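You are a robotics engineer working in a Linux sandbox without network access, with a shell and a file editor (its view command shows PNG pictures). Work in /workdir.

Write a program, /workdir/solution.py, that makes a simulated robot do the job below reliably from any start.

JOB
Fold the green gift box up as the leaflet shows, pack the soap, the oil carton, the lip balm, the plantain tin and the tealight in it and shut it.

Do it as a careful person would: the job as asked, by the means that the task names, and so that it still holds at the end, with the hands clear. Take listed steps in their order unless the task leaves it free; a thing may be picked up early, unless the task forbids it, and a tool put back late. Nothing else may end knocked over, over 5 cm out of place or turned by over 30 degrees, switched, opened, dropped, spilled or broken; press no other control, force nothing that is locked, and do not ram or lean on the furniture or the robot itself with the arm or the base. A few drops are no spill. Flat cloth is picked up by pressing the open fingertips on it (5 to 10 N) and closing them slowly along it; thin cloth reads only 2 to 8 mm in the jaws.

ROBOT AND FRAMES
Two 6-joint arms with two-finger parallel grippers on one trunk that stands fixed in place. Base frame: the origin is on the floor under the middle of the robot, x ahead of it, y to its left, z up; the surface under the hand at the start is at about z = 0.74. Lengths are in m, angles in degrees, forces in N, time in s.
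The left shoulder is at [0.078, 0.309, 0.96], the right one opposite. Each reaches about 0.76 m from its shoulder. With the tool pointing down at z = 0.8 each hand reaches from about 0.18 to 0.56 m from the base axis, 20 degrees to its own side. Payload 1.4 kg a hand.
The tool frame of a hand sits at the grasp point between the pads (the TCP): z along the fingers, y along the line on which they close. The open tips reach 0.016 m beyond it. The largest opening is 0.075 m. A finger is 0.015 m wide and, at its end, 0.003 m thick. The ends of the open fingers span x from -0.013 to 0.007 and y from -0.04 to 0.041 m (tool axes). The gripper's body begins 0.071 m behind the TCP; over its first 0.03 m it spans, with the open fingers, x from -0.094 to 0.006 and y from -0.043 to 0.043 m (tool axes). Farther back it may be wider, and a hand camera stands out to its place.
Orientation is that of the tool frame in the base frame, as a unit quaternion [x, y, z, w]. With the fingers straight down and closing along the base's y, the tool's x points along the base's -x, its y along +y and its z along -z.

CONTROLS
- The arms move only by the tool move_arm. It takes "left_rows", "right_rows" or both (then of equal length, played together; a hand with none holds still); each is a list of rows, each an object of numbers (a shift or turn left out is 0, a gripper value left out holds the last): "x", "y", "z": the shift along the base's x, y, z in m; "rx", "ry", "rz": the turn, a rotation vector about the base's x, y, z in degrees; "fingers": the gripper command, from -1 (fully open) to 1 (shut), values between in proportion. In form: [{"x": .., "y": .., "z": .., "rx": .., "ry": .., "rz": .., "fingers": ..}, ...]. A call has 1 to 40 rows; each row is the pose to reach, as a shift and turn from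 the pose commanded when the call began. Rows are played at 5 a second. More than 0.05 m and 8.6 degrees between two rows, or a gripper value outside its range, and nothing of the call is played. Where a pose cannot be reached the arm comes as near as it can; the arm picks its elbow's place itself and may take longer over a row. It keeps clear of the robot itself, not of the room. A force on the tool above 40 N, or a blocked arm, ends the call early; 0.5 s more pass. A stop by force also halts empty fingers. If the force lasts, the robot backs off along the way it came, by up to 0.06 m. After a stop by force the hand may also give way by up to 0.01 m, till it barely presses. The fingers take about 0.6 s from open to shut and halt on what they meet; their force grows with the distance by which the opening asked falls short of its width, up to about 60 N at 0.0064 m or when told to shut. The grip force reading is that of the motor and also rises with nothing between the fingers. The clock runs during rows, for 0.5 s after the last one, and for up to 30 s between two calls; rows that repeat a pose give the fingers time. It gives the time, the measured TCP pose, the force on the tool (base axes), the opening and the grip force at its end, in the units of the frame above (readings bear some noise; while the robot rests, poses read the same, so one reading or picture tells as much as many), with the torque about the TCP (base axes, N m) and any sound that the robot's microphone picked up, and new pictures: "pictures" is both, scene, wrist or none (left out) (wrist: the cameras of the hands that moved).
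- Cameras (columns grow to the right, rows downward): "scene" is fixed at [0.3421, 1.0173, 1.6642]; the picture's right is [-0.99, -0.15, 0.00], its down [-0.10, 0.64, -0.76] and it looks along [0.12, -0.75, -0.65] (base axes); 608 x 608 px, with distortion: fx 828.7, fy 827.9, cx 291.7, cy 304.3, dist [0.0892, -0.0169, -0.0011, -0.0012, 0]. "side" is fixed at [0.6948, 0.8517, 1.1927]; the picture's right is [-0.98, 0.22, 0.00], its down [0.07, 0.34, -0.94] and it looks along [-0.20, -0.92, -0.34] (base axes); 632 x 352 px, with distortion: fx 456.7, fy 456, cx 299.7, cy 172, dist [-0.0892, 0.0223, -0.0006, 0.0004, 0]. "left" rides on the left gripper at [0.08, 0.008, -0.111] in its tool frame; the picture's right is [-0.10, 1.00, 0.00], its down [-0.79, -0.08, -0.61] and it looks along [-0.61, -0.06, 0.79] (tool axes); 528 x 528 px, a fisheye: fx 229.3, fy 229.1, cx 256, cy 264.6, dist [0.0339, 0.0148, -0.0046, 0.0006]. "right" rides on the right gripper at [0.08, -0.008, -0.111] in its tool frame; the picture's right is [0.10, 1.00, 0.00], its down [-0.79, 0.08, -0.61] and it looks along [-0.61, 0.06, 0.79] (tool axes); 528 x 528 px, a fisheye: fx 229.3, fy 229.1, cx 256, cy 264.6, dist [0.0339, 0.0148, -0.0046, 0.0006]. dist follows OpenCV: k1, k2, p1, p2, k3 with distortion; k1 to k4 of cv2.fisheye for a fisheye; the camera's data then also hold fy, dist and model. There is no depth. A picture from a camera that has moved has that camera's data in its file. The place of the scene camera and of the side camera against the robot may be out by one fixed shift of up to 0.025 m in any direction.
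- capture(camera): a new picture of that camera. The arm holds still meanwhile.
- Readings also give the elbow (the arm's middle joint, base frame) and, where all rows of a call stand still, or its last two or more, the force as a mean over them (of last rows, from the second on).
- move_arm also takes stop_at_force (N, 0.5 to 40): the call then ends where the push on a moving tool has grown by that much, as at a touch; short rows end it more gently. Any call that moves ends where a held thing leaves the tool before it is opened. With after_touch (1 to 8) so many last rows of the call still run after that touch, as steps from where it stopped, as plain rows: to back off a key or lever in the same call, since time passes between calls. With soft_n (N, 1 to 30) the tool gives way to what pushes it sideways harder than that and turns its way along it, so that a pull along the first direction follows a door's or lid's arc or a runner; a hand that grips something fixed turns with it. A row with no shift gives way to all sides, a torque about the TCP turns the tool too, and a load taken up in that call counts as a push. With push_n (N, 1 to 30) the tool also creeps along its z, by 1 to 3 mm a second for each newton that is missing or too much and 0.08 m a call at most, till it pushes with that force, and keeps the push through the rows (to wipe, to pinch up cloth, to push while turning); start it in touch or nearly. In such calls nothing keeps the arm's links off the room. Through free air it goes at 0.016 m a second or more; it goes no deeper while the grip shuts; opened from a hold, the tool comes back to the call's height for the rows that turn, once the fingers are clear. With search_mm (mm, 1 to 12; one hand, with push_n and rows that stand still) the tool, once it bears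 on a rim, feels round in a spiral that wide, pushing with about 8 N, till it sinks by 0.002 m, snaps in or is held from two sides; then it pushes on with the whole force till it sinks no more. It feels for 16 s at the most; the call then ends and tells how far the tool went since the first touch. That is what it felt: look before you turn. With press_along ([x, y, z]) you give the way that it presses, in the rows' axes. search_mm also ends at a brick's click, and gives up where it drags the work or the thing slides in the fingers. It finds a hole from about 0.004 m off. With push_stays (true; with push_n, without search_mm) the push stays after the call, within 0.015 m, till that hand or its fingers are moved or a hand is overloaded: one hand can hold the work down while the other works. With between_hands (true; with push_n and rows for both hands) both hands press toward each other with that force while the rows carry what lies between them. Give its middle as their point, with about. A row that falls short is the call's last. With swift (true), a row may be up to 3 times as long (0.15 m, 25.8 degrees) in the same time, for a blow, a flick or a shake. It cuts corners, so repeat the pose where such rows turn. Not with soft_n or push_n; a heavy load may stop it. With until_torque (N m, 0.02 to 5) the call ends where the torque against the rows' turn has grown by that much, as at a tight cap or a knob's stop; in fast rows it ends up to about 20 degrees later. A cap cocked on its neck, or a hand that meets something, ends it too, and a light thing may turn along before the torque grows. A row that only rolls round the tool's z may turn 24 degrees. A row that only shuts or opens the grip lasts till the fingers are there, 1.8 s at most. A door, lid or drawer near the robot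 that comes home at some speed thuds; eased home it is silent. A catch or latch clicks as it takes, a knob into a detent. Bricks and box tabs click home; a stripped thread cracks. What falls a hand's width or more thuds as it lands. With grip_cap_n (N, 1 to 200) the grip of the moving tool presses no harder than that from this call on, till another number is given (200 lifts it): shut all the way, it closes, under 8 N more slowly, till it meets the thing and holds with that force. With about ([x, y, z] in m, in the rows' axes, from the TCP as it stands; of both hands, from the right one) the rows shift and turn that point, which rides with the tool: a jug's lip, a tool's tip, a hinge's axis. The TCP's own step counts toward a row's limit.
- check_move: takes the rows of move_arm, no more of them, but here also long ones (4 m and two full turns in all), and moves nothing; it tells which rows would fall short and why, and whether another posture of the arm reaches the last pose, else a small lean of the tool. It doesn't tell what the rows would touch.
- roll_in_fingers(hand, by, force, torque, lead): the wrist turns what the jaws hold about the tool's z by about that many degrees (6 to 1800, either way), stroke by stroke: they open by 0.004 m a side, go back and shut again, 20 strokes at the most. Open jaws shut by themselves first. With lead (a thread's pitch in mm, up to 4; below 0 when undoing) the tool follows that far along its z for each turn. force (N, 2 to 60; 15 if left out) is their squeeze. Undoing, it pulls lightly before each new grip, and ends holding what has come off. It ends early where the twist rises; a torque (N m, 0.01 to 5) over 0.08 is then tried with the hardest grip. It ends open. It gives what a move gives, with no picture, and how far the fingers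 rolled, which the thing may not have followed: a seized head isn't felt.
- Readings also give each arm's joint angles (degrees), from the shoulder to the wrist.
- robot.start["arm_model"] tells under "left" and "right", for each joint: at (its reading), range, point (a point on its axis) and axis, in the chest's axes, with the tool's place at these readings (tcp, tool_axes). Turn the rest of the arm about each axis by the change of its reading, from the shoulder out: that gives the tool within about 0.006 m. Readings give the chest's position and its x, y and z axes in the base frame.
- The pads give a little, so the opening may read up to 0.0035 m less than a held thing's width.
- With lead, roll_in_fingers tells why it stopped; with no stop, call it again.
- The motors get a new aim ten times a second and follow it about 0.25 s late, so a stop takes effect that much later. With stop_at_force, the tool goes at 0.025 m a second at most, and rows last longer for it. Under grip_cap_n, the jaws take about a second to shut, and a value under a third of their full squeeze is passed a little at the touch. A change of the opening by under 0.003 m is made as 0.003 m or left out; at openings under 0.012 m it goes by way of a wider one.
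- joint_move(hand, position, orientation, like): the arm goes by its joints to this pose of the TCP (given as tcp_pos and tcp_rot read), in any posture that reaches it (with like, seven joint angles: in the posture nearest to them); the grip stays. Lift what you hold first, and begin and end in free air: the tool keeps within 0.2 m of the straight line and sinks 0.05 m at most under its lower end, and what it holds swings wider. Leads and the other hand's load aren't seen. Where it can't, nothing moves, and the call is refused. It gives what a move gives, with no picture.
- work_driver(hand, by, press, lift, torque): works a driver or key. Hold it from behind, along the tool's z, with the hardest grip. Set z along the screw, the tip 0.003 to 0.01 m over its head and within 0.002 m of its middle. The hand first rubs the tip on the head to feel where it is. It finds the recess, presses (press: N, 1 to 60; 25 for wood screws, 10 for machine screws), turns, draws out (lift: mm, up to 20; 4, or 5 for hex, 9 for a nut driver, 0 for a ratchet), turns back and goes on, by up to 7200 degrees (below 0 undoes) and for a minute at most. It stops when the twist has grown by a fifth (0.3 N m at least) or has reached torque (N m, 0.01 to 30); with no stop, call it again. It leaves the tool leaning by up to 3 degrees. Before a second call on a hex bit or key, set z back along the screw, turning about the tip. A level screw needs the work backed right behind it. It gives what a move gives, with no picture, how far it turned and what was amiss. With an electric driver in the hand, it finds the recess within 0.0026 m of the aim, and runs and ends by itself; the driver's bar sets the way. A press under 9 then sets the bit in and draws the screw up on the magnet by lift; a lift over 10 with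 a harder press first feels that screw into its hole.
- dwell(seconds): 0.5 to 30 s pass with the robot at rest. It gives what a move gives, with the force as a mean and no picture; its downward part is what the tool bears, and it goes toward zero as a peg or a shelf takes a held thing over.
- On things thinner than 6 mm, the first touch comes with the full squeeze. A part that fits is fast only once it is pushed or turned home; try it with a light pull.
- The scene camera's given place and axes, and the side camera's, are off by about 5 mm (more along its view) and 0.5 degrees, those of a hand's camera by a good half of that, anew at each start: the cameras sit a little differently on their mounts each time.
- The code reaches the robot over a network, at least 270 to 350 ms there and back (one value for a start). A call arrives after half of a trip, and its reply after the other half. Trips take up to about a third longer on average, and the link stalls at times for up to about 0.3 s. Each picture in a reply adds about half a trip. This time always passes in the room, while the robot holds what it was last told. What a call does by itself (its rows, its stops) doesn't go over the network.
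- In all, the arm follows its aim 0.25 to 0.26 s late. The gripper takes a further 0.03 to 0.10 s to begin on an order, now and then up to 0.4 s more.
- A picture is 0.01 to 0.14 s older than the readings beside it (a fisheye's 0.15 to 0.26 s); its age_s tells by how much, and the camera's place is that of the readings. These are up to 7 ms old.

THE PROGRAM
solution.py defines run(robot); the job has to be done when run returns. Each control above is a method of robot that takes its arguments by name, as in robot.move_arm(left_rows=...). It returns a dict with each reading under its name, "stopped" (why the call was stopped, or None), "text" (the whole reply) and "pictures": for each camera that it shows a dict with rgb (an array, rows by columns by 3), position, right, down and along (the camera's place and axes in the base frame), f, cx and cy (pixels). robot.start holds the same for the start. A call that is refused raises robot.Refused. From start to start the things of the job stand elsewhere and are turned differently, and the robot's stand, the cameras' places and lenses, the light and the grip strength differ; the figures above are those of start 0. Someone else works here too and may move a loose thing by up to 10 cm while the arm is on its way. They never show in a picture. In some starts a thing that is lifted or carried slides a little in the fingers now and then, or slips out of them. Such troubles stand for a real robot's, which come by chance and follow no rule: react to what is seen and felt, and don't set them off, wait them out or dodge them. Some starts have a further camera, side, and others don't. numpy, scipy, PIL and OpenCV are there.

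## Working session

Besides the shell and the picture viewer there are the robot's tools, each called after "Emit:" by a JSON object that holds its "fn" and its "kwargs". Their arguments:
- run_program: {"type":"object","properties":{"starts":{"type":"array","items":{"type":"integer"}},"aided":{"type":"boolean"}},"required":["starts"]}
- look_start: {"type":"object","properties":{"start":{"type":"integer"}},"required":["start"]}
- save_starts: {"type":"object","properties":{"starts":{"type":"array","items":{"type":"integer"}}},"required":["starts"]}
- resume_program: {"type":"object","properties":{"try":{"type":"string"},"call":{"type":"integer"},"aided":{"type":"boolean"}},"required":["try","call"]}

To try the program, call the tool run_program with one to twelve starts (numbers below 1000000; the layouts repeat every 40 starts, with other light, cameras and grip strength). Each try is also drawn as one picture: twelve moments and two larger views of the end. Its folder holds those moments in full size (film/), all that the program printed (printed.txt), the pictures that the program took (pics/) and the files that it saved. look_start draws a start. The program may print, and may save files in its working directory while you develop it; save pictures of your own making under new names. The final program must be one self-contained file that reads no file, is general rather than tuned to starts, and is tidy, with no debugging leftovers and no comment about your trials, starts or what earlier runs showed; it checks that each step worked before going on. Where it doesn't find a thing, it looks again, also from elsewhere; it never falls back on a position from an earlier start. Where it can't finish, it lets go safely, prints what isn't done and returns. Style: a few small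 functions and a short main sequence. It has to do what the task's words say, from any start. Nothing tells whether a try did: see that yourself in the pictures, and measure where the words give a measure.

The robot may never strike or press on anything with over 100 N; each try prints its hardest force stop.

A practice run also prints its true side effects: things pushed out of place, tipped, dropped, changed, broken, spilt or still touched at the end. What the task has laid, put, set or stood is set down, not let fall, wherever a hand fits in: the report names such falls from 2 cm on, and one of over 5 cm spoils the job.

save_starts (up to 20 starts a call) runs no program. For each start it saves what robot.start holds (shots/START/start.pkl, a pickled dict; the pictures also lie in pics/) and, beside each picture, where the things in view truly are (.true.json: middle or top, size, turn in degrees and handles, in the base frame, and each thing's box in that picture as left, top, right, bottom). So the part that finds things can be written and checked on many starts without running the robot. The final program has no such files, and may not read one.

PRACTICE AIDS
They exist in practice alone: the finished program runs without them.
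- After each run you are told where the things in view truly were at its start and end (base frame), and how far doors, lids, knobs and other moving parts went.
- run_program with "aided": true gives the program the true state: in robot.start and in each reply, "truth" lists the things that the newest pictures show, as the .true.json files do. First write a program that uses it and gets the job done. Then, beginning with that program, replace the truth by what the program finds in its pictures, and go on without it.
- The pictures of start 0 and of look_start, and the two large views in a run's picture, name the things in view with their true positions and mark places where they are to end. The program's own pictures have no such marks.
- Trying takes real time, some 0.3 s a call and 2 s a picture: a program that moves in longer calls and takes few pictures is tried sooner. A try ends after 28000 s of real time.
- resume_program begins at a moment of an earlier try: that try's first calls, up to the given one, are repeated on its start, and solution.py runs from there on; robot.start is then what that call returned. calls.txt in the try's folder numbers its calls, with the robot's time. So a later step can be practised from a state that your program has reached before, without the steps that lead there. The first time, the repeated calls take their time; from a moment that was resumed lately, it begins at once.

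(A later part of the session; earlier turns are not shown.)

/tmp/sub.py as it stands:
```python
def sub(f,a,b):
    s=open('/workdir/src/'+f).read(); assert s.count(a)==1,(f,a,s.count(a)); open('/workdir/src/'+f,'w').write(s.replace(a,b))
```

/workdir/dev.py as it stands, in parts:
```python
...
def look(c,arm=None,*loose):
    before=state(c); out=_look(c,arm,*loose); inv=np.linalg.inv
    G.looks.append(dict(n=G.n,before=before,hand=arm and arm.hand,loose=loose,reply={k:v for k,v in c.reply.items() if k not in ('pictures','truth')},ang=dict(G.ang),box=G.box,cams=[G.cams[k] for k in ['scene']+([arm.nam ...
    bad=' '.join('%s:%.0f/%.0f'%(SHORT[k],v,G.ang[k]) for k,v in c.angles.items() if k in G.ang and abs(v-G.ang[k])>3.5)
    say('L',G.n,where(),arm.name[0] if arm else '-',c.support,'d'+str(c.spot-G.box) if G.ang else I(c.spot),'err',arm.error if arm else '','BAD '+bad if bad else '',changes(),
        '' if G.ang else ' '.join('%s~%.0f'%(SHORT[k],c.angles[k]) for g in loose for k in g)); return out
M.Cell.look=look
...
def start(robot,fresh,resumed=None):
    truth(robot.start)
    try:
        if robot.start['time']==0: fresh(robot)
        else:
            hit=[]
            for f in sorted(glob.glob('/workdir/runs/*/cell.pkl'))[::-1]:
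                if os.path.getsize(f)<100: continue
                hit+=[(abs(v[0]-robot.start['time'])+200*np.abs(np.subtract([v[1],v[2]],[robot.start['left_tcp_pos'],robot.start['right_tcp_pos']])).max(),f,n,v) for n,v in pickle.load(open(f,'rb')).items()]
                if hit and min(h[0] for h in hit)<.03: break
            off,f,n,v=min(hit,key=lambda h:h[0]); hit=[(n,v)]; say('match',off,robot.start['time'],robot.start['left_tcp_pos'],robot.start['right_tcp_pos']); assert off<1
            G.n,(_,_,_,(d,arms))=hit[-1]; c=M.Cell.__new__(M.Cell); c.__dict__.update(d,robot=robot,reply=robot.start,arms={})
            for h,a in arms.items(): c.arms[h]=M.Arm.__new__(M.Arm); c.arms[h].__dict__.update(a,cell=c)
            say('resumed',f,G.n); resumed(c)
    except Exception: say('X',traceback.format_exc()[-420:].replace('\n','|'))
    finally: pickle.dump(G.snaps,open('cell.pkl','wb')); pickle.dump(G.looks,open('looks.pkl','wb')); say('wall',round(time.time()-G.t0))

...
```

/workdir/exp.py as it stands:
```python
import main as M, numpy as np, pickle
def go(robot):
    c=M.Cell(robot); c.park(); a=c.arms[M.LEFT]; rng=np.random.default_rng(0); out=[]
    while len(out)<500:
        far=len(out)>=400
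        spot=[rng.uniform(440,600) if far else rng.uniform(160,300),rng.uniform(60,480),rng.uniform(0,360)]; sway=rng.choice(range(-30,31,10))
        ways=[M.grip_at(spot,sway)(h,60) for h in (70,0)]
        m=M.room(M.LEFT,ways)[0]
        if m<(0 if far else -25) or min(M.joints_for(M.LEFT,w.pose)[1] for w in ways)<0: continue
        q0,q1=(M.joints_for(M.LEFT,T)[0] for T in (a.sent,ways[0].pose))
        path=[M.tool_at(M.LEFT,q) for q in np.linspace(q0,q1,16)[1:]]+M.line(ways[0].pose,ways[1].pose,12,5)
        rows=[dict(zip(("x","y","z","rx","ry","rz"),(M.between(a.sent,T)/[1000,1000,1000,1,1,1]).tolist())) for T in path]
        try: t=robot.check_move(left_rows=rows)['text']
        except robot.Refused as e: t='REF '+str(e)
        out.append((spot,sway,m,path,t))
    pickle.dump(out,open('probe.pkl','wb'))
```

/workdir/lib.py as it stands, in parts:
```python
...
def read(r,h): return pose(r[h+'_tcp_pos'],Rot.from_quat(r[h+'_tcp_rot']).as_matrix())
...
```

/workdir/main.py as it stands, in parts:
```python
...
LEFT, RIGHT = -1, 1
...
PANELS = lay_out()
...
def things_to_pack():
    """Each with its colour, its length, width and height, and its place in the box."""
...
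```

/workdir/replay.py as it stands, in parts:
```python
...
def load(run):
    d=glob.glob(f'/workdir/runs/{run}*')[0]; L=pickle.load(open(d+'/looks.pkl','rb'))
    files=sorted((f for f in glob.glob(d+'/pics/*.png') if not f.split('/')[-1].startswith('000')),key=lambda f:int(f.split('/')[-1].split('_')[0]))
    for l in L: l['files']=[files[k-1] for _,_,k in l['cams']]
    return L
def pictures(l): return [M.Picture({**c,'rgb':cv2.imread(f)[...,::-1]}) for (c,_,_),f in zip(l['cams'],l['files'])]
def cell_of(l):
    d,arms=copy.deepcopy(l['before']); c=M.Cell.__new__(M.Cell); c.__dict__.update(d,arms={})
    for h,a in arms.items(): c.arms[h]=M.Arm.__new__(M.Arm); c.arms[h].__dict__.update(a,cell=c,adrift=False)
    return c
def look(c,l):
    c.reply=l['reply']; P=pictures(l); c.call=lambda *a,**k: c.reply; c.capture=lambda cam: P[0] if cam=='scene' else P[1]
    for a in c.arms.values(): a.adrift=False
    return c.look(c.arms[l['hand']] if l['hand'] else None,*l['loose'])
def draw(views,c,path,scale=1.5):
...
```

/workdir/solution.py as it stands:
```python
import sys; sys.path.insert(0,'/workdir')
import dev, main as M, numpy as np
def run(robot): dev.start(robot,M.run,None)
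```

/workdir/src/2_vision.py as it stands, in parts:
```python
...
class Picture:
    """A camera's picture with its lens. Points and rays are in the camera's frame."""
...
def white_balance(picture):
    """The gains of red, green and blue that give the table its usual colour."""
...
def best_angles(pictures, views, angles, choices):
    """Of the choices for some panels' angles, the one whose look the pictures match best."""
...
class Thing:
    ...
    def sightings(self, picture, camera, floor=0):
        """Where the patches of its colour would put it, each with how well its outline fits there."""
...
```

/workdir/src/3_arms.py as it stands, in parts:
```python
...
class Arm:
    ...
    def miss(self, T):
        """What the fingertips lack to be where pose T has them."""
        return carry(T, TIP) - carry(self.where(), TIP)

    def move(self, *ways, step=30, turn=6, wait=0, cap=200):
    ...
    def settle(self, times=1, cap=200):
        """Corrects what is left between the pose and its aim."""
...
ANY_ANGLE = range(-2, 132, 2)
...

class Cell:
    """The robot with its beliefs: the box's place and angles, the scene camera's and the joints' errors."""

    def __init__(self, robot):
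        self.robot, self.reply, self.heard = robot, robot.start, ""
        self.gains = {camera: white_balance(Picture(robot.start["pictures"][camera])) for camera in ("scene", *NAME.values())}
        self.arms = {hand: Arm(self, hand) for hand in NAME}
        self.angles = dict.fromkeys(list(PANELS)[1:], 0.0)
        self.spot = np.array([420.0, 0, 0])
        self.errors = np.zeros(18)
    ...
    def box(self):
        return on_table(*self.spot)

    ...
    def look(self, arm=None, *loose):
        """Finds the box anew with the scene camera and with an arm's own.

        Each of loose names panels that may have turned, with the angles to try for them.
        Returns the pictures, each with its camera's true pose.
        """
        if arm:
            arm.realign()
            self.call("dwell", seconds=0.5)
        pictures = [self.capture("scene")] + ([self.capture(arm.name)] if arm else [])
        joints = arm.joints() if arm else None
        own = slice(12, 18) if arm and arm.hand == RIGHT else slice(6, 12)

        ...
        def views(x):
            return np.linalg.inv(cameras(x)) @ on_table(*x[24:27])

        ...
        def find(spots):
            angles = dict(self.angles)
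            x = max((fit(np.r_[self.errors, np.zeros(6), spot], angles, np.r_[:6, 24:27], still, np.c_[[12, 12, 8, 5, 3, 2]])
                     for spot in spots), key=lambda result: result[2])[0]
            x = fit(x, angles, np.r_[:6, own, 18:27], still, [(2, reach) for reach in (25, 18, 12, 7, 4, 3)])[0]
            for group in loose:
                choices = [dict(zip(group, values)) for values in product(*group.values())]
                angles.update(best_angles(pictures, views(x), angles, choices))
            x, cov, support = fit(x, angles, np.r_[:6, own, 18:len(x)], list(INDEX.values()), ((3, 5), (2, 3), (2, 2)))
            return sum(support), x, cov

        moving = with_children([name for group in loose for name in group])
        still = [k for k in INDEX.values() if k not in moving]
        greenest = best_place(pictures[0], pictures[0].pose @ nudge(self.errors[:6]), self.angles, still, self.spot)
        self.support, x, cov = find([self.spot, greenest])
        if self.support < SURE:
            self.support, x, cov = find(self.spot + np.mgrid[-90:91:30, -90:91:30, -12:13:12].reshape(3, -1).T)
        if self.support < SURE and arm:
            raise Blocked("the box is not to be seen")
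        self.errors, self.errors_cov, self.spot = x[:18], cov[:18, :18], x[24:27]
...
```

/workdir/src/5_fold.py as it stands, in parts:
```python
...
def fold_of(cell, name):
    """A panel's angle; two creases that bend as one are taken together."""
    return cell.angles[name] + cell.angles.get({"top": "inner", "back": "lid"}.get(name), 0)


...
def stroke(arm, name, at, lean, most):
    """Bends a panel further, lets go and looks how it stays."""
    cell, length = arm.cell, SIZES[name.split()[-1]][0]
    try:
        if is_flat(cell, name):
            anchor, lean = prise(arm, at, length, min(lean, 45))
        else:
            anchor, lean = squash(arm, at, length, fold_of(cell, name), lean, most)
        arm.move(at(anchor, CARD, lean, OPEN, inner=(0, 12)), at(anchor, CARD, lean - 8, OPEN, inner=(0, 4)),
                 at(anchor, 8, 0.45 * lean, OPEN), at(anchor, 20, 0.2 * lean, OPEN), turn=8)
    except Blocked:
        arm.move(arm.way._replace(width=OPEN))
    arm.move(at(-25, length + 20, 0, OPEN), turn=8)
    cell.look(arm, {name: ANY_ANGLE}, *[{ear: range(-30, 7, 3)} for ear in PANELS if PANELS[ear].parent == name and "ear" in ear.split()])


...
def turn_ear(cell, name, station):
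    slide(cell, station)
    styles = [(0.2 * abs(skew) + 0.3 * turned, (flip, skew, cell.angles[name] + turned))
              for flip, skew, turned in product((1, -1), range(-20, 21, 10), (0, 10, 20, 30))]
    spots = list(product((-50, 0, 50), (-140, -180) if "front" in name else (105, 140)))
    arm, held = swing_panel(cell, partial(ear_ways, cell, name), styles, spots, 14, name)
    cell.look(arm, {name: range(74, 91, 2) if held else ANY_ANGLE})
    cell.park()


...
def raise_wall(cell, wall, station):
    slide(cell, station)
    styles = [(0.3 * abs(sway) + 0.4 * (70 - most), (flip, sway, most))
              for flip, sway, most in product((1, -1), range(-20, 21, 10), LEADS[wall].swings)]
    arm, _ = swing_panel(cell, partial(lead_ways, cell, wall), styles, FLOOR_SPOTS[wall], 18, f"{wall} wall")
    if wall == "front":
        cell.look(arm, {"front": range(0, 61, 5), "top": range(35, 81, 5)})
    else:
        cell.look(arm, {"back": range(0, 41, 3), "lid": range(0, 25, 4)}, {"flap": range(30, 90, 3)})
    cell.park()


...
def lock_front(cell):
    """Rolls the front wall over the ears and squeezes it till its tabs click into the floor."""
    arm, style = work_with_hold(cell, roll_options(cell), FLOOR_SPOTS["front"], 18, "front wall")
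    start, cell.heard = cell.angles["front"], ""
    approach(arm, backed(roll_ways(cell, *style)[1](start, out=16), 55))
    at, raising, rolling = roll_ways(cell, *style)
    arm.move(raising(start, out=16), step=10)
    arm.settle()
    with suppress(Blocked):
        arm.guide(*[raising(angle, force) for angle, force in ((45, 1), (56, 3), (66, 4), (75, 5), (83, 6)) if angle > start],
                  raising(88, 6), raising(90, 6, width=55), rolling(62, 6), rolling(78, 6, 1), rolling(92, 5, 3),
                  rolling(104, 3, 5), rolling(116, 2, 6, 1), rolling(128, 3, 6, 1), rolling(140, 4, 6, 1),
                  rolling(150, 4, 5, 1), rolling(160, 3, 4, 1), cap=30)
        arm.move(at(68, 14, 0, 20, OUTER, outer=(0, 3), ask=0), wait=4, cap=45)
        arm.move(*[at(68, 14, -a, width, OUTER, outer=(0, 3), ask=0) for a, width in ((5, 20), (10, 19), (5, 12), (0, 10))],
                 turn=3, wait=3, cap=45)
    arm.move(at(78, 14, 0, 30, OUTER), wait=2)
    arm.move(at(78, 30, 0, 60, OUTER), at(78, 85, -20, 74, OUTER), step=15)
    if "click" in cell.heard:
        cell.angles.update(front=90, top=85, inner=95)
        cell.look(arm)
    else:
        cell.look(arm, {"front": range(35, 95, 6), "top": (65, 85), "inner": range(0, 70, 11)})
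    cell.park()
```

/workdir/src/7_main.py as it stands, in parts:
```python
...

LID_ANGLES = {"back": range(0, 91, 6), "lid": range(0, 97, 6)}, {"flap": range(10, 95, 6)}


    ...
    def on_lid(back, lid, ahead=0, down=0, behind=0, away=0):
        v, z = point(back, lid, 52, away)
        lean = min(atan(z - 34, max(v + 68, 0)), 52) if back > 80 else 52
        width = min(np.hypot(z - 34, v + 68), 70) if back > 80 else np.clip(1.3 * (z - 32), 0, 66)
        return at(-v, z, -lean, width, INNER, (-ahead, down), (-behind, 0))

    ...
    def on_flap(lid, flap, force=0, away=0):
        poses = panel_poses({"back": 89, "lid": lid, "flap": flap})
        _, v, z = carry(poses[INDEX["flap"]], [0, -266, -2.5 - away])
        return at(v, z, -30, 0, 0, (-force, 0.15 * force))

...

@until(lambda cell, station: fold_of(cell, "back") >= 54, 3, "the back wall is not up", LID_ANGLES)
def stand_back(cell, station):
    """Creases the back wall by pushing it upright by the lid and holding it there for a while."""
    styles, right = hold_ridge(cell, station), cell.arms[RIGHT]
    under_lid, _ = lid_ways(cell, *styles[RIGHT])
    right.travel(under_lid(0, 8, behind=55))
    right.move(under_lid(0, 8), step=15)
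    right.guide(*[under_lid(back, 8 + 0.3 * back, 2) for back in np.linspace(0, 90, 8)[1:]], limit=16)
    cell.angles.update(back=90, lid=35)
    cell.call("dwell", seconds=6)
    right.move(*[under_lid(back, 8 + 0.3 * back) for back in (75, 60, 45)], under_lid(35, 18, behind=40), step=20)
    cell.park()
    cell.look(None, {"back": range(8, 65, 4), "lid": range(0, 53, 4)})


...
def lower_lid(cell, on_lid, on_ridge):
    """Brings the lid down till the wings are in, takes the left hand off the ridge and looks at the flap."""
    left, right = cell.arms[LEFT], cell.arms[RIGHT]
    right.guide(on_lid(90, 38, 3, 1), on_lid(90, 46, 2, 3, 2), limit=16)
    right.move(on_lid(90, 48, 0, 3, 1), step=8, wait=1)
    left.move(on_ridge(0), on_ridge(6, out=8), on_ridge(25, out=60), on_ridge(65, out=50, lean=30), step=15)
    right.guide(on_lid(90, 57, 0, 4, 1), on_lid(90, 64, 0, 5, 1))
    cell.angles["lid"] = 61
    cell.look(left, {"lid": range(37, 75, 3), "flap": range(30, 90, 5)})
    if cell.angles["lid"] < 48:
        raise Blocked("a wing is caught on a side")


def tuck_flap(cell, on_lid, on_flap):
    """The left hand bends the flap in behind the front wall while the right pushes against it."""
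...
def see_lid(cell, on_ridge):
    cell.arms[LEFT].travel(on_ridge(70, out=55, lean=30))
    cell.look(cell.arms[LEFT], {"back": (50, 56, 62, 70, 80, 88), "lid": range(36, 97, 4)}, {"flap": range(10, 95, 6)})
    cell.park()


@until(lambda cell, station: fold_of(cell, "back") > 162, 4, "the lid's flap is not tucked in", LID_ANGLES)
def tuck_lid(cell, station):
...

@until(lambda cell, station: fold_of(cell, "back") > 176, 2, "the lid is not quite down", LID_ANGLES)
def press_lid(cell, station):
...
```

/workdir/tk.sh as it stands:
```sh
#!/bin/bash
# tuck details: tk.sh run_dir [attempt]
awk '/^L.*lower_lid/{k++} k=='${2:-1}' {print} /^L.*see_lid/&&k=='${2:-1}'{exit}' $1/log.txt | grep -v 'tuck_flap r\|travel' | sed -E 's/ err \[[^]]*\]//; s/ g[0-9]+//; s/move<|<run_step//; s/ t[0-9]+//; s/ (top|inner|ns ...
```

```bash
cd /workdir; cat runs/091_start45/pics/000_left.json | head -c 600; echo; python3 - <<'EOF'
import re
s=open('/workdir/replay.py').read()
s=s.replace("""    for l in L: l['files']=[files[k-1] for _,_,k in l['cams']]
""","""    gains={}
    for cam in ('scene','left','right'):
        first=next((l for l in L for c in l['cams'] if c[1]==cam),None)
        if first:
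            c=[c for c in first['cams'] if c[1]==cam][0]
            gains[cam]=M.white_balance(M.Picture({**c[0],'rgb':cv2.imread(files[c[2]-1])[...,::-1]}))
    for l in L: l['files']=[files[k-1] for _,_,k in l['cams']]; l['gains']=l['before'][0].get('gains',gains)
""")
s=s.replace("""M.Picture({**c,'rgb':cv2.imread(f)[...,::-1]}) for (c,_,_),f in""","""M.Picture({**c,'rgb':cv2.imread(f)[...,::-1]},l['gains'][cam]) for (c,cam,_),f in""")
open('/workdir/replay.py','w').write(s)
s=open('/workdir/dev.py').read()
s=s.replace("c.__dict__.update(d,robot=robot","d.setdefault('gains',dict(scene=1,left=1,right=1)); c.__dict__.update(d,robot=robot")
open('/workdir/dev.py','w').write(s)
EOF
cat > /tmp/w3.py <<'EOF'
import sys,json; sys.path.insert(0,'/workdir')
from replay import *
np.set_printoptions(precision=2)
for cam in ('scene','left','right'):
    j=json.load(open(f'runs/091_start45/pics/000_{cam}.json')); j=j.get('camera',j) if isinstance(j.get('camera'),dict) else j
    print(cam,np.log(M.white_balance(M.Picture({**j,'rgb':cv2.imread(f'runs/091_start45/pics/000_{cam}.png')[...,::-1]}))))
L=load('091_start45'); print({k:np.log(v) for k,v in L[0]['gains'].items()})
ims=[]
for l in L:
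    c=cell_of(l); v=look(c,l); print(l['n'],l['hand'],c.support,c.spot-l['box'])
    if l['hand']:
        for t in M.things_to_pack(): print('   ',t.name,[(round(f,2),s.round()) for f,s in t.sightings(*v[1])],[(round(f,2),s.round()) for f,s in t.sightings(*v[0])])
        ims.append(np.hstack([cv2.imread(l['files'][1]),np.uint8(v[1][0].rgb.clip(0,255)[...,::-1])]))
cv2.imwrite('v/wb.png',ims[0])
EOF
python3 /tmp/w3.py
```

```text
{"position": [0.1801, 0.0939, 1.106], "right": [0.1075, 0.9941, 0.0073], "down": [0.7802, -0.0889, 0.6192], "along": [0.6163, -0.0608, -0.7851], "f": 229.3, "cx": 256.0, "cy": 264.6, "fy": 229.1, "dist": [0.0339, 0.0148, -0.0046, 0.0006], "model": "fisheye", "age_s": 0.191}
scene [-0.02  0.    0.02]
left [ 0.21  0.   -0.08]
right [0.01 0.   0.04]
{'scene': array([-0.02,  0.  ,  0.01]), 'left': array([ 0.21,  0.  , -0.08]), 'right': array([0.02, 0.  , 0.02])}
3 None 283 [-2.3   1.15 -0.34]
4 None 283 [-3.61  0.14 -0.32]
8 -1 378 [-3.7  -0.16 -0.34]
    soap [(np.float64(0.36), array([470., 222., -40.])), (np.float64(0.96), array([385., 375.,  29.]))] [(np.float64(0.44), array([458., 232., -52.])), (np.float64(0.89), array([382., 376.,  30.]))]
    oil carton [] [(np.float64(0.92), array([ 401., -445.,   78.]))]
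    lip balm [] [(np.float64(0.89), array([ 433., -364.,  -17.]))]
    plantain tin [(np.float64(0.95), array([394., 252., -82.]))] [(np.float64(0.91), array([393., 252., -94.]))]
    tealight [(np.float64(0.92), array([460., 229., -92.])), (np.float64(0.32), array([370., 376., -80.]))] [(np.float64(0.84), array([460., 228., -90.])), (np.float64(0.22), array([398., 371., -70.]))]
12 1 474 [-5.06 -5.22 -0.2 ]
    soap [] [(np.float64(0.44), array([456., 227., -52.])), (np.float64(0.89), array([379., 371.,  30.]))]
    oil carton [(np.float64(0.96), array([ 407., -448.,   80.]))] [(np.float64(0.92), array([ 400., -450.,   78.]))]
    lip balm [(np.float64(0.93), array([ 437., -368.,  -15.]))] [(np.float64(0.89), array([ 432., -369.,  -17.]))]
    plantain tin [] [(np.float64(0.91), array([391., 247., -94.]))]
    tealight [] [(np.float64(0.84), array([459., 223., -91.])), (np.float64(0.22), array([395., 366., -80.]))]
13 None 285 [-5.34 -5.65 -0.2 ]
17 -1 513 [-2.62 -2.66 -0.38]
    soap [(np.float64(0.38), array([467., 219., -40.])), (np.float64(0.53), array([392., 359.,  56.]))] [(np.float64(0.28), array([452., 234., -52.]))]
    oil carton [] [(np.float64(0.92), array([ 401., -447.,   79.]))]
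    lip balm [] [(np.float64(0.89), array([ 434., -367.,  -17.]))]
    plantain tin [(np.float64(0.97), array([394., 248., -65.]))] []
    tealight [(np.float64(0.95), array([462., 225., -89.])), (np.float64(0.45), array([397., 361., -76.]))] [(np.float64(0.94), array([460., 227., -78.]))]
22 -1 379 [-5.21 -5.37 -0.24]
    soap [(np.float64(0.36), array([468., 216., -40.])), (np.float64(0.96), array([383., 371.,  29.]))] [(np.float64(0.43), array([456., 227., -52.])), (np.float64(0.9), array([379., 370.,  29.]))]
    oil carton [] [(np.float64(0.92), array([ 400., -450.,   78.]))]
    lip balm [] [(np.float64(0.89), array([ 432., -369.,  -16.]))]
    plantain tin [(np.float64(0.93), array([392., 248., -69.]))] [(np.float64(0.91), array([391., 247., -94.]))]
    tealight [(np.float64(0.92), array([459., 223., -86.])), (np.float64(0.32), array([368., 372., -90.]))] [(np.float64(0.85), array([459., 223., -93.])), (np.float64(0.22), array([396., 366., -70.]))]
26 1 484 [-5.3  -5.59 -0.19]
    soap [] [(np.float64(0.43), array([456., 227., -52.])), (np.float64(0.89), array([379., 371.,  30.]))]
    oil carton [(np.float64(0.96), array([ 407., -449.,   78.]))] [(np.float64(0.93), array([ 400., -450.,   79.]))]
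    lip balm [(np.float64(0.94), array([ 437., -369.,  -15.]))] [(np.float64(0.89), array([ 432., -370.,  -16.]))]
    plantain tin [] [(np.float64(0.91), array([391., 247., -94.]))]
    tealight [] [(np.float64(0.83), array([459., 222., -88.])), (np.float64(0.22), array([395., 366., -90.]))]
30 -1 437 [-3.12 -3.66 -0.36]
    soap [(np.float64(0.36), array([465., 215., -50.])), (np.float64(0.47), array([389., 354.,  -6.]))] [(np.float64(0.22), array([451., 233., -54.]))]
    oil carton [] [(np.float64(0.92), array([ 401., -448.,   78.]))]
    lip balm [] [(np.float64(0.89), array([ 433., -368.,  -16.]))]
    plantain tin [(np.float64(0.96), array([394., 247., -89.]))] []
    tealight [(np.float64(0.96), array([461., 223., -60.])), (np.float64(0.53), array([379., 351., -90.]))] [(np.float64(0.76), array([460., 225., -74.]))]
35 -1 383 [-5.05 -5.64 -0.24]
    soap [(np.float64(0.37), array([468., 217., -40.])), (np.float64(0.96), array([384., 371.,  29.]))] [(np.float64(0.44), array([456., 227., -52.])), (np.float64(0.89), array([380., 371.,  30.]))]
    oil carton [] [(np.float64(0.92), array([ 400., -450.,   78.]))]
    lip balm [] [(np.float64(0.89), array([ 432., -370.,  -17.]))]
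    plantain tin [(np.float64(0.95), array([392., 247., -72.]))] [(np.float64(0.91), array([392., 247., -94.]))]
    tealight [(np.float64(0.9), array([459., 224., -69.])), (np.float64(0.32), array([368., 372., -80.]))] [(np.float64(0.84), array([459., 223., -73.])), (np.float64(0.22), array([396., 366., -80.]))]
39 1 484 [-5.22 -5.57 -0.18]
    soap [] [(np.float64(0.43), array([456., 227., -52.])), (np.float64(0.9), array([379., 370.,  30.]))]
    oil carton [(np.float64(0.93), array([ 407., -449.,   79.]))] [(np.float64(0.93), array([ 400., -450.,   79.]))]
    lip balm [(np.float64(0.93), array([ 437., -369.,  -16.]))] [(np.float64(0.89), array([ 432., -369.,  -17.]))]
    plantain tin [] [(np.float64(0.91), array([391., 247., -94.]))]
    tealight [] [(np.float64(0.83), array([459., 222., -88.])), (np.float64(0.22), array([395., 366., -70.]))]
43 -1 450 [-3.38 -3.89 -0.36]
    soap [(np.float64(0.37), array([464., 215., -50.])), (np.float64(0.39), array([391., 352.,  -4.]))] [(np.float64(0.27), array([451., 232., -52.]))]
    oil carton [] [(np.float64(0.93), array([ 401., -448.,   79.]))]
    lip balm [] [(np.float64(0.89), array([ 433., -368.,  -17.]))]
    plantain tin [(np.float64(0.96), array([393., 247., -81.]))] []
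    tealight [(np.float64(0.95), array([461., 223., -88.])), (np.float64(0.49), array([376., 348., -80.]))] [(np.float64(0.9), array([459., 225., -72.]))]
48 -1 382 [-5.05 -5.52 -0.23]
    soap [(np.float64(0.36), array([464., 220., -39.])), (np.float64(0.96), array([383., 371.,  29.]))] [(np.float64(0.43), array([455., 227., -52.])), (np.float64(0.89), array([379., 371.,  30.]))]
    oil carton [] [(np.float64(0.93), array([ 400., -450.,   79.]))]
    lip balm [] [(np.float64(0.89), array([ 432., -369.,  -17.]))]
    plantain tin [(np.float64(0.95), array([392., 248., -84.]))] [(np.float64(0.91), array([392., 247., -94.]))]
    tealight [(np.float64(0.87), array([458., 224., -90.])), (np.float64(0.32), array([368., 372., -80.]))] [(np.float64(0.83), array([459., 222., -88.])), (np.float64(0.22), array([396., 366., -90.]))]
52 1 485 [-5.22 -5.61 -0.18]
    soap [] [(np.float64(0.43), array([456., 226., -52.])), (np.float64(0.9), array([379., 370.,  29.]))]
    oil carton [(np.float64(0.86), array([ 408., -450.,   81.]))] [(np.float64(0.92), array([ 400., -450.,   79.]))]
    lip balm [(np.float64(0.94), array([ 437., -368.,  -16.]))] [(np.float64(0.11), array([ 420., -432.,   14.])), (np.float64(0.89), array([ 432., -369.,  -16.]))]
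    plantain tin [] [(np.float64(0.91), array([391., 247., -94.]))]
    tealight [] [(np.float64(0.83), array([459., 221., -86.])), (np.float64(0.22), array([396., 366., -70.]))]
56 -1 467 [-3.63 -4.11 -0.34]
    soap [(np.float64(0.37), array([462., 212., -70.])), (np.float64(0.38), array([391., 353.,  -5.]))] [(np.float64(0.29), array([452., 232., -52.]))]
    oil carton [] [(np.float64(0.92), array([ 401., -449.,   78.]))]
    lip balm [] [(np.float64(0.89), array([ 433., -368.,  -16.]))]
    plantain tin [(np.float64(0.97), array([393., 247., -70.]))] []
    tealight [(np.float64(0.96), array([460., 223., -64.])), (np.float64(0.45), array([377., 348., -90.]))] [(np.float64(0.93), array([459., 226., -95.]))]
61 -1 384 [-5.05 -5.57 -0.23]
    soap [(np.float64(0.35), array([466., 219., -40.])), (np.float64(0.96), array([383., 371.,  29.]))] [(np.float64(0.44), array([455., 227., -52.])), (np.float64(0.89), array([380., 371.,  30.]))]
    oil carton [] [(np.float64(0.93), array([ 400., -450.,   79.]))]
    lip balm [] [(np.float64(0.89), array([ 432., -369.,  -17.]))]
    plantain tin [(np.float64(0.95), array([393., 248., -84.]))] [(np.float64(0.91), array([392., 247., -94.]))]
    tealight [(np.float64(0.89), array([459., 224., -84.])), (np.float64(0.32), array([368., 372., -80.]))] [(np.float64(0.84), array([460., 220., -91.])), (np.float64(0.22), array([396., 366., -70.]))]
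65 1 488 [-5.2  -5.56 -0.18]
    soap [] [(np.float64(0.44), array([456., 228., -52.])), (np.float64(0.89), array([379., 371.,  30.]))]
    oil carton [(np.float64(0.94), array([ 407., -448.,   80.]))] [(np.float64(0.93), array([ 400., -450.,   79.]))]
    lip balm [(np.float64(0.93), array([ 437., -368.,  -14.]))] [(np.float64(0.89), array([ 432., -369.,  -16.]))]
    plantain tin [] [(np.float64(0.91), array([391., 247., -94.]))]
    tealight [] [(np.float64(0.84), array([458., 223., -74.])), (np.float64(0.22), array([395., 366., -80.]))]
69 -1 431 [-3.69 -4.21 -0.35]
    soap [(np.float64(0.36), array([464., 216., -50.])), (np.float64(0.49), array([388., 353.,  -5.]))] [(np.float64(0.21), array([451., 230., -54.]))]
    oil carton [] [(np.float64(0.92), array([ 401., -449.,   79.]))]
    lip balm [] [(np.float64(0.9), array([ 433., -368.,  -17.]))]
    plantain tin [(np.float64(0.96), array([393., 246., -97.]))] []
    tealight [(np.float64(0.96), array([460., 223., -88.])), (np.float64(0.53), array([378., 351., -90.]))] [(np.float64(0.76), array([460., 223., -81.]))]
74 -1 383 [-5.17 -5.51 -0.21]
    soap [(np.float64(0.38), array([466., 219., -40.])), (np.float64(0.96), array([383., 371.,  29.]))] [(np.float64(0.43), array([455., 228., -52.])), (np.float64(0.9), array([379., 371.,  30.]))]
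    oil carton [] [(np.float64(0.92), array([ 400., -450.,   79.]))]
    lip balm [] [(np.float64(0.9), array([ 433., -369.,  -16.]))]
    plantain tin [(np.float64(0.95), array([392., 248., -80.]))] [(np.float64(0.91), array([391., 247., -94.]))]
    tealight [(np.float64(0.9), array([458., 224., -67.])), (np.float64(0.32), array([368., 372., -90.]))] [(np.float64(0.85), array([458., 223., -78.])), (np.float64(0.22), array([395., 366., -70.]))]
78 1 486 [-5.22 -5.58 -0.19]
    soap [] [(np.float64(0.43), array([455., 227., -52.])), (np.float64(0.89), array([379., 371.,  30.]))]
    oil carton [(np.float64(0.93), array([ 407., -449.,   80.]))] [(np.float64(0.92), array([ 400., -450.,   78.]))]
    lip balm [(np.float64(0.95), array([ 437., -368.,  -14.]))] [(np.float64(0.89), array([ 432., -369.,  -17.]))]
    plantain tin [] [(np.float64(0.91), array([391., 247., -94.]))]
    tealight [] [(np.float64(0.83), array([459., 222., -87.])), (np.float64(0.22), array([395., 366., -80.]))]
82 -1 428 [-3.82 -4.35 -0.35]
    soap [(np.float64(0.36), array([461., 210., -80.])), (np.float64(0.49), array([388., 353.,  -5.]))] [(np.float64(0.24), array([451., 231., -54.]))]
    oil carton [] [(np.float64(0.93), array([ 400., -449.,   78.]))]
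    lip balm [] [(np.float64(0.89), array([ 432., -368.,  -17.]))]
    plantain tin [(np.float64(0.96), array([392., 246., -70.]))] []
    tealight [(np.float64(0.95), array([460., 223., -72.])), (np.float64(0.53), array([378., 351., -90.]))] [(np.float64(0.82), array([459., 224., -78.]))]
87 -1 384 [-5.19 -5.48 -0.22]
    soap [(np.float64(0.36), array([465., 219., -40.])), (np.float64(0.97), array([383., 371.,  29.]))] [(np.float64(0.44), array([455., 228., -52.])), (np.float64(0.89), array([379., 371.,  30.]))]
    oil carton [] [(np.float64(0.92), array([ 400., -450.,   79.]))]
    lip balm [] [(np.float64(0.89), array([ 432., -369.,  -17.]))]
    plantain tin [(np.float64(0.93), array([392., 247., -77.]))] [(np.float64(0.91), array([391., 247., -94.]))]
    tealight [(np.float64(0.88), array([459., 224., -85.])), (np.float64(0.32), array([368., 372., -90.]))] [(np.float64(0.84), array([458., 223., -94.])), (np.float64(0.22), array([395., 366., -80.]))]
91 1 480 [-5.21 -5.58 -0.18]
    soap [] [(np.float64(0.44), array([455., 228., -52.])), (np.float64(0.89), array([379., 371.,  30.]))]
    oil carton [(np.float64(0.85), array([ 408., -450.,   82.]))] [(np.float64(0.92), array([ 400., -450.,   78.]))]
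    lip balm [(np.float64(0.93), array([ 437., -368.,  -14.]))] [(np.float64(0.89), array([ 432., -369.,  -17.]))]
    plantain tin [] [(np.float64(0.91), array([391., 247., -94.]))]
    tealight [] [(np.float64(0.84), array([459., 221., -76.])), (np.float64(0.22), array([395., 366., -80.]))]
92 None 286 [-5.23 -5.61 -0.19]
```

```bash
cd /workdir; for s in 42 47 51 74; do echo "== $s"; ./tk.sh runs/091_start$s 1; done; grep -h -A3 'lower_lid' runs/091_start51/log.txt | head -12 | sed -E 's/ err \[[^]]*\]//' | cut -c1-200
```

```text
== 42
L 821 lower_lid<tuck_lid l 290 d[-2.7 -2. -0.4] BAD flap:45/62 | l (-3 65 126) e(3 1 1) | l (4 65 127) e(-4 1 1) | l (-4 65 112) e(4 -1 4) | l (-1 64 107) e(3 -1 3) | l (-2 57 96) e(4 8 -5) back=84 lid=66 flap=80 | l (-2 54 92) e(5 14 -10) flap=93 | l (-4 55 81) e(8 15 -7) flap=101 | l (-4 54 78) e(10 18 -8) flap=106 | l (-3 55 75) e(11 19 -8) lid=68 | l (-2 58 68) e(11 20 -10) lid=72 | l (-3 61 57) e(11 19 -8) box(401 12 0) lid=79 flap=102 | l (-3 62 48) e(12 17 -7) lid=83 flap=99 | l (-3 59 46) e(3 -5 4) box(400 10 1) lid=86 flap=103 | l (0 83 65) e(-0 -1 3) lid=94 flap=85 | r (-7 -39 34) e(7 -3 10) w58 | r (-6 -39 36) e(10 -4 12) w55 | r (-5 -41 36) e(12 -3 14) w55 box(400 8 1) | r (0 -39 112) e(0 3 3) w75 |L 857 see_lid<tuck_lid l 456 d[-2.5 -2.3 0. ] BAD flap:65/84 |

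== 47
L 839 lower_lid<tuck_lid l 281 d[ 0.5 -1.7 -0.2] BAD | l (-2 71 108) e(2 1 1) | l (2 73 109) e(-2 -1 -0) | l (-3 65 97) e(3 0 2) | l (-3 63 93) e(4 0 0) flap=69 | l (-3 57 89) e(5 2 -0) back=88 flap=83 lid=66 | l (-3 55 87) e(7 5 -3) flap=89 | l (-3 51 82) e(8 7 -4) back=85 flap=97 lid=71 | l (-3 49 79) e(9 7 -5) flap=105 | l (-2 49 75) e(10 7 -5) flap=108 | l (-2 51 64) e(11 8 -3) lid=78 | l (-2 53 54) e(12 8 -1) lid=83 | l (-2 54 48) e(13 7 -1) flap=106 lid=86 | l (-2 54 49) e(2 0 2) | l (1 83 67) e(-1 -1 2) box(442 6 1) flap=84 lid=95 | r (-7 -39 33) e(6 -2 11) w58 | r (-7 -40 35) e(9 -3 13) w58 | r (-6 -40 35) e(12 -3 16) w58 | r (-2 -40 108) e(1 4 7) w75 |L 875 see_lid<tuck_lid l 458 d[-1. -2. 0.1] BAD lid:91/95 flap:59/84 |

== 51
L 799 lower_lid<tuck_lid l 250 d[-3.6 -1.5 -0.1] BAD lid:53/60 flap:85/62 | l (-2 60 114) e(2 0 2) | l (2 59 117) e(-2 1 -0) | l (0 51 108) e(-0 -0 1) | l (0 47 104) e(-1 2 -0) lid=62 | l (0 61 87) e(-1 -1 0) lid=66 | l (-2 57 85) e(1 0 -1) flap=67 | l (-1 55 77) e(2 -0 2) flap=71 lid=75 back=85 | l (-2 50 76) e(3 0 0) flap=85 | l (-1 49 76) e(3 -0 -1) | l (-1 50 73) e(4 -1 -8) | l (-2 49 72) e(5 -1 -19) | l (-2 49 71) e(6 -1 -34) | l (-1 51 72) e(1 3 -22) | l (-2 79 67) e(2 3 1) flap=52 lid=83 back=90 | r (-4 -42 39) e(4 1 5) w57 flap=44 | r (-4 -43 41) e(7 2 4) w57 | r (-4 -43 41) e(9 3 4) w57 | r (-1 -38 110) e(1 2 4) w75 box(405 6 0) flap=59 lid=75 back=85 |L 835 see_lid<tuck_lid l 395 d[-3.5 -2.1 -0.2] BAD back:48/85 |

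== 74
L 818 lower_lid<tuck_lid l 220 d[-3.3 -1.2 -0. ] BAD lid:52/60 flap:75/60 | l (-1 59 124) e(1 1 1) | l (2 59 128) e(-2 1 -3) | l (-3 52 111) e(3 -0 4) | l (-4 50 106) e(5 1 5) | l (2 57 93) e(2 4 -1) lid=63 | l (0 55 88) e(2 5 -4) lid=67 | l (-0 53 82) e(3 6 -5) lid=72 back=86 flap=64 | l (-1 51 78) e(3 5 -5) flap=75 | l (-1 50 75) e(4 6 -6) lid=75 | l (-1 51 69) e(4 5 -9) lid=78 | l (-1 51 69) e(5 4 -19) | l (-1 51 68) e(6 4 -32) | l (-1 51 69) e(1 3 -19) box(401 -4 0) | l (-0 79 69) e(0 3 -1) lid=84 back=90 flap=46 | r (-5 -42 40) e(5 0 4) w56 flap=39 | r (-4 -42 42) e(7 1 3) w56 | r (-4 -43 42) e(10 1 2) w56 | r (-0 -40 108) e(1 4 6) w75 box(402 4 0) lid=74 back=85 flap=54 |L 854 see_lid<tuck_lid l 372 d[-2.9 -2.1 0.7] BAD back:55/85 lid:44/49 flap:88/56 |

m 793 t1756 move<lower_lid r (-1 -46 61) e(1 -2 -0) w65 g1  
m 794 t1760 move<lower_lid l (3 106 120) e(-3 5 -1) w0 g38  
m 795 t1761 move<guide r (-1 -45 54) e(1 -1 3) w65 g1  lid=52 
m 796 t1762 move<guide r (-1 -44 51) e(2 -0 5) w63 g2  lid=60 
L 799 lower_lid<tuck_lid l 250 d[-3.6 -1.5 -0.1] BAD top:74/91 inner:93/88 lid:53/60 flap:85/62 ns:95/89 nw:97/92 fs:94/89 fbe:83/90  
m 800 t1767 move<tuck_flap l (-2 60 114) e(2 0 2) w0 g38  
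m 801 t1769 settle<tuck_flap l (2 59 117) e(-2 1 -0) w0 g39  
m 802 t1770 move<tuck_flap r (-1 -44 51) e(2 0 4) w63 g1  
--
m 853 t1860 move<lower_lid r (-5 -50 54) e(5 1 7) w66 g1  lid=60 
m 854 t1864 move<lower_lid l (0 109 120) e(-0 2 -1) w0 g41  
m 855 t1865 move<guide r (-4 -46 49) e(4 -0 8) w63 g1  lid=67 back=84 
```

```bash
cd /workdir; cat > /tmp/w4.py <<'EOF'
import sys,re; sys.path.insert(0,'/workdir')
from replay import *
for d in sorted(glob.glob('runs/091_start*')+glob.glob('runs/089_start*')):
    ns=[int(m) for m in re.findall(r'^L (\d+) lower_lid',open(d+'/log.txt').read(),re.M)]
    if not ns: continue
    L=load(d.split('/')[1]); out=[]
    for l in L:
        if l['n'] in ns:
            c=cell_of(l); c.angles['flap']=58; c.angles['back']=89; l['loose']=({'lid':range(37,77,3)},)
            look(c,l); a=l['ang']
            out.append('b%.0f/%.0f l%.0f/%.0f f%.0f/%.0f [%.0f]'%(c.angles['back'],a['back'],c.angles['lid'],a['lid'],c.angles['flap'],a['flap'],c.angles['back']+c.angles['lid']-a['back']-a['lid']))
    print(d[5:],' | '.join(out))
EOF
python3 /tmp/w4.py
```

```text
089_start17 b91/90 l61/60 f59/62 [2] | b88/85 l69/71 f58/58 [1]
089_start41 b87/90 l67/63 f58/61 [1]
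089_start50 b90/90 l61/60 f58/60 [0]
089_start60 b91/90 l62/61 f58/60 [1]
089_start62 b89/90 l66/62 f58/62 [2]
089_start69 b89/90 l67/63 f58/61 [2]
089_start72 b91/90 l65/64 f58/65 [1]
089_start79 b92/90 l66/62 f58/61 [5]
089_start9 b92/90 l71/62 f58/59 [11]
091_start42 b93/90 l58/59 f58/62 [2]
091_start44 b92/90 l59/59 f58/59 [1]
091_start47 b89/90 l64/62 f58/61 [0]
091_start51 b92/90 l59/60 f58/62 [2] | b89/85 l69/72 f58/61 [1] | b89/84 l66/69 f58/61 [1] | b88/84 l67/70 f58/60 [1]
091_start58 b91/90 l60/61 f58/59 [0]
091_start74 b93/90 l59/60 f58/60 [2] | b89/70 l37/58 f58/56 [-2] | b87/81 l55/61 f58/56 [-0] | b88/84 l68/71 f58/48 [1]
091_start75 b90/89 l70/66 f58/57 [5] | b89/85 l68/71 f58/53 [1] | b88/84 l66/70 f58/54 [1] | b88/85 l73/76 f58/53 [0]
091_start78 b94/90 l72/61 f58/58 [14] | b89/85 l67/71 f58/55 [1]
```

```bash
cd /workdir; cat > /tmp/w5.py <<'EOF'
import sys,re; sys.path.insert(0,'/workdir')
from replay import *
for d in sorted(glob.glob('runs/091_start*')+glob.glob('runs/089_start*')+glob.glob('runs/08[0-8]_start*')):
    try: txt=open(d+'/log.txt').read()
    except: continue
    ns=[int(m) for m in re.findall(r'^L (\d+) (?:see_lid|back_off)',txt,re.M)]
    if not ns: continue
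    L=pickle.load(open(d+'/looks.pkl','rb'))
    o=['%s(%.0f %.0f %.0f)'%('' if l['hand'] else 'B',*[l['ang'].get(k,-1) for k in ('back','lid','flap')]) for l in L if l['n'] in ns and l['ang'].get('back',0)>10]
    if o: print(d[5:],*o)
EOF
python3 /tmp/w5.py
```

```text
083_start34 B(11 43 61) B(12 47 61) B(12 47 61) B(12 47 61)
084_start34 B(58 57 -7)
086_start34 (88 95 85)
087_start17 (48 24 69) B(24 36 95)
087_start28 (88 95 84)
087_start30 (88 95 85)
087_start36 (88 96 84)
089_start17 (85 74 58) B(55 51 58) (88 95 84)
089_start23 B(47 15 61) B(47 15 61) B(47 15 61) B(47 15 61) B(47 15 61) B(47 15 61)
089_start41 (88 95 84)
089_start50 (88 95 84)
089_start60 (88 95 84)
089_start62 B(47 16 62) (88 95 84)
089_start65 B(17 7 61) B(46 15 61)
089_start69 (88 96 84)
089_start72 (88 94 85)
089_start79 (88 95 84)
089_start9 (88 95 84)
091_start23 B(33 57 -52) B(37 62 -53) B(27 53 -53) B(37 53 -53) B(37 53 -53)
091_start42 (88 95 84)
091_start44 (88 95 84)
091_start47 (88 95 84)
091_start51 (85 49 61) (86 49 61) (85 50 60) (65 50 57) B(65 50 57)
091_start54 B(61 33 75) B(42 34 75)
091_start58 (88 95 84)
091_start74 (85 49 56) B(52 51 56) (65 52 48) (85 51 55) B(85 51 55)
091_start75 (86 49 53) (86 49 54) (86 52 53) (66 53 49) B(66 53 49)
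091_start78 (86 50 55) (88 96 84) (88 95 84) (88 95 84) B(88 95 84)
```

```bash
cd /workdir; cat > /tmp/e1.py <<'EOF'
exec(open('/tmp/sub.py').read())
sub('3_arms.py','''class Cell:
''','''def choices(ranges):
    """All ways to give some panels one angle each from their ranges."""
    return [dict(zip(ranges, values)) for values in product(*ranges.values())]


class Cell:
''')
sub('3_arms.py','''        Each of loose names panels that may have turned, with the angles to try for them.
''','''        Each of loose holds the choices of angles to try for panels that may have turned.
''')
sub('3_arms.py','''                choices = [dict(zip(group, values)) for values in product(*group.values())]
                angles.update(best_angles(pictures, views(x), angles, choices))
''','''                angles.update(best_angles(pictures, views(x), angles, group))
''')
sub('3_arms.py','for group in loose for name in group])','for group in loose for name in group[0]])')
sub('5_fold.py','''    cell.look(arm, {name: ANY_ANGLE}, *[{ear: range(-30, 7, 3)} for ear in PANELS if PANELS[ear].parent == name and "ear" in ear.split()])
''','''    ears = [ear for ear, panel in PANELS.items() if panel.parent == name and ear.endswith(" ear")]
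    cell.look(arm, choices({name: ANY_ANGLE}), *[choices({ear: range(-30, 7, 3)}) for ear in ears])
''')
sub('5_fold.py','cell.look(arm, {name: range(74, 91, 2) if held else ANY_ANGLE})','cell.look(arm, choices({name: range(74, 91, 2) if held else ANY_ANGLE}))')
sub('5_fold.py','cell.look(arm, {"front": range(0, 61, 5), "top": range(35, 81, 5)})','cell.look(arm, choices({"front": range(0, 61, 5), "top": range(35, 81, 5)}))')
sub('5_fold.py','cell.look(arm, {"back": range(0, 41, 3), "lid": range(0, 25, 4)}, {"flap": range(30, 90, 3)})','cell.look(arm, choices({"back": range(0, 41, 3), "lid": range(0, 25, 4)}), choices({"flap": range(30, 90, 3)}))')
sub('5_fold.py','cell.look(arm, {"front": range(35, 95, 6), "top": (65, 85), "inner": range(0, 70, 11)})','cell.look(arm, choices({"front": range(35, 95, 6), "top": (65, 85), "inner": range(0, 70, 11)}))')
sub('7_main.py','''LID_ANGLES = {"back": range(0, 91, 6), "lid": range(0, 97, 6)}, {"flap": range(10, 95, 6)}
''','''FLAP_REST = 58
LID_OPEN = choices({"back": range(10, 90, 5), "lid": range(0, 76, 5), "flap": [FLAP_REST]})
LID_TUCKED = [{"back": 88, "lid": lid, "flap": 150 - 0.7 * lid} for lid in range(77, 97, 3)]
''')
sub('7_main.py','"the back wall is not up", LID_ANGLES)','"the back wall is not up", [LID_OPEN])')
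sub('7_main.py','''"the lid's flap is not tucked in", LID_ANGLES)''','''"the lid's flap is not tucked in", [LID_OPEN + LID_TUCKED])''')
sub('7_main.py','"the lid is not quite down", LID_ANGLES)','"the lid is not quite down", [LID_TUCKED])')
sub('7_main.py','cell.look(None, {"back": range(8, 65, 4), "lid": range(0, 53, 4)})','cell.look(None, choices({"back": range(8, 65, 4), "lid": range(0, 53, 4)}))')
sub('7_main.py','''    cell.look(cell.arms[LEFT], {"back": (50, 56, 62, 70, 80, 88), "lid": range(36, 97, 4)}, {"flap": range(10, 95, 6)})
''','''    cell.look(cell.arms[LEFT], [angles for angles in LID_OPEN + LID_TUCKED if angles["back"] >= 45 and angles["lid"] >= 35])
''')
sub('7_main.py','''takes the left hand off the ridge and looks at the flap."""''','''and takes the left hand off the ridge."""''')
sub('7_main.py','''    cell.angles["lid"] = 61
    cell.look(left, {"lid": range(37, 75, 3), "flap": range(30, 90, 5)})
    if cell.angles["lid"] < 48:
''','''    cell.angles.update(back=89, flap=FLAP_REST)
    cell.look(left, choices({"lid": range(37, 71, 3)}))
    if fold_of(cell, "back") < 141:
''')
sub('7_main.py','''    left, right = cell.arms[LEFT], cell.arms[RIGHT]
    lid, flap, forward = cell.angles["lid"], cell.angles["flap"], cell.box()[:3, 1]
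    stop, extra = right.miss(right.way.pose) @ forward, np.zeros(3)
    left.move(on_flap(lid, flap, away=12), step=12)
    left.settle()
    for low, bent, down in ((lid, flap, 4), (lid + 1, flap + 10, 3), (63, 82, 3), (64, 91, 3), (65, 99, 4), (66, 105, 4),
                            (67, 107, 5), (71, 107, 6), (75, 107, 7), (79, 106, 7)):
        low, bent = max(low, lid), max(bent, flap)
        force = min(0.14 * (bent - flap), 8)
        right.move(on_lid(90, max(low + 2, 64), 0, down, 1 + 0.7 * force))
        way, given = on_flap(low, bent, force), right.miss(right.way.pose) @ forward - stop + 0.4 * force
''','''    left, right, forward = cell.arms[LEFT], cell.arms[RIGHT], cell.box()[:3, 1]
    stop, extra = right.miss(right.way.pose) @ forward, np.zeros(3)
    left.move(on_flap(63, FLAP_REST, away=12), step=12)
    left.settle()
    for lid, flap in [(63, flap) for flap in np.linspace(FLAP_REST, 116, 7)] + [(67, 115), (71, 113), (75, 111), (79, 108)]:
        force = 0.11 * (flap - FLAP_REST)
        right.move(on_lid(90, lid + 1, 0, lid / 4 - 12.5, 1 + 0.7 * force))
        way, given = on_flap(lid, flap, force), right.miss(right.way.pose) @ forward - stop + 0.4 * force
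''')
EOF
python3 /tmp/e1.py; python3 build.py; sed -i "s/for g in loose for k in g)); return out/for g in loose for k in g[0])); return out/" dev.py
python3 - <<'EOF'
s=open('/workdir/replay.py').read()
s=s.replace("*l['loose'])","*[M.choices(g) if isinstance(g,dict) else g for g in l['loose']])")
open('/workdir/replay.py','w').write(s)
EOF
cat > /tmp/w5.py <<'EOF'
import sys,re,time; sys.path.insert(0,'/workdir')
from replay import *
for d in sorted(glob.glob('runs/091_start*')+glob.glob('runs/089_start*')):
    txt=open(d+'/log.txt').read()
    ns=[int(m) for m in re.findall(r'^L (\d+) (?:see_lid|back_off)',txt,re.M)]
    if not ns: continue
    L=load(d.split('/')[1]); o=[]
    for l in L:
        a=l['ang']
        if l['n'] in ns and a.get('back',0)>10 and a['flap']>0 and len(o)<4:
            c=cell_of(l); S=M.LID_OPEN+M.LID_TUCKED
            l['loose']=[[x for x in S if x['back']>=45 and x['lid']>=35] if l['hand'] else S]
            t=time.time(); look(c,l)
            o.append('%s(%.0f/%.0f %.0f/%.0f) %.0fs'%('' if l['hand'] else 'B',c.angles['back'],a['back'],c.angles['lid'],a['lid'],time.time()-t))
    print(d[5:],*o)
EOF
python3 /tmp/w5.py
```

```text
089_start17 (50/85 50/74) 1s B(55/55 50/51) 1s (91/88 90/95) 1s
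089_start23 B(45/47 20/15) 1s B(45/47 20/15) 1s B(45/47 20/15) 1s B(45/47 20/15) 1s
089_start41 (90/88 91/95) 1s
089_start50 (92/88 90/95) 1s
089_start55
089_start60 (91/88 90/95) 1s
089_start62 B(55/47 12/16) 1s (91/88 91/95) 1s
089_start65 B(14/17 11/7) 1s B(35/46 29/15) 1s
089_start69 (91/88 91/96) 1s
089_start72 (91/88 91/94) 1s
089_start79 (91/88 93/95) 1s
089_start9 (90/88 91/95) 1s
091_start23
091_start42 (91/88 93/95) 1s
091_start44 (91/88 91/95) 1s
091_start45
091_start47 (90/88 90/95) 1s
091_start51 (45/85 55/49) 1s (45/86 54/49) 1s (54/85 50/50) 1s (58/65 46/50) 1s
091_start54 B(20/61 60/33) 1s B(40/42 39/34) 1s
091_start55
091_start58 (91/88 90/95) 1s
091_start74 (50/85 50/49) 1s B(51/52 53/51) 1s (60/65 43/52) 1s (49/85 53/51) 1s
091_start75 (50/86 50/49) 1s (55/86 46/49) 1s (56/86 47/52) 1s (64/66 41/53) 1s
091_start78 (50/86 50/50) 1s (92/88 90/96) 1s (92/88 92/95) 1s (91/88 93/95) 1s
```

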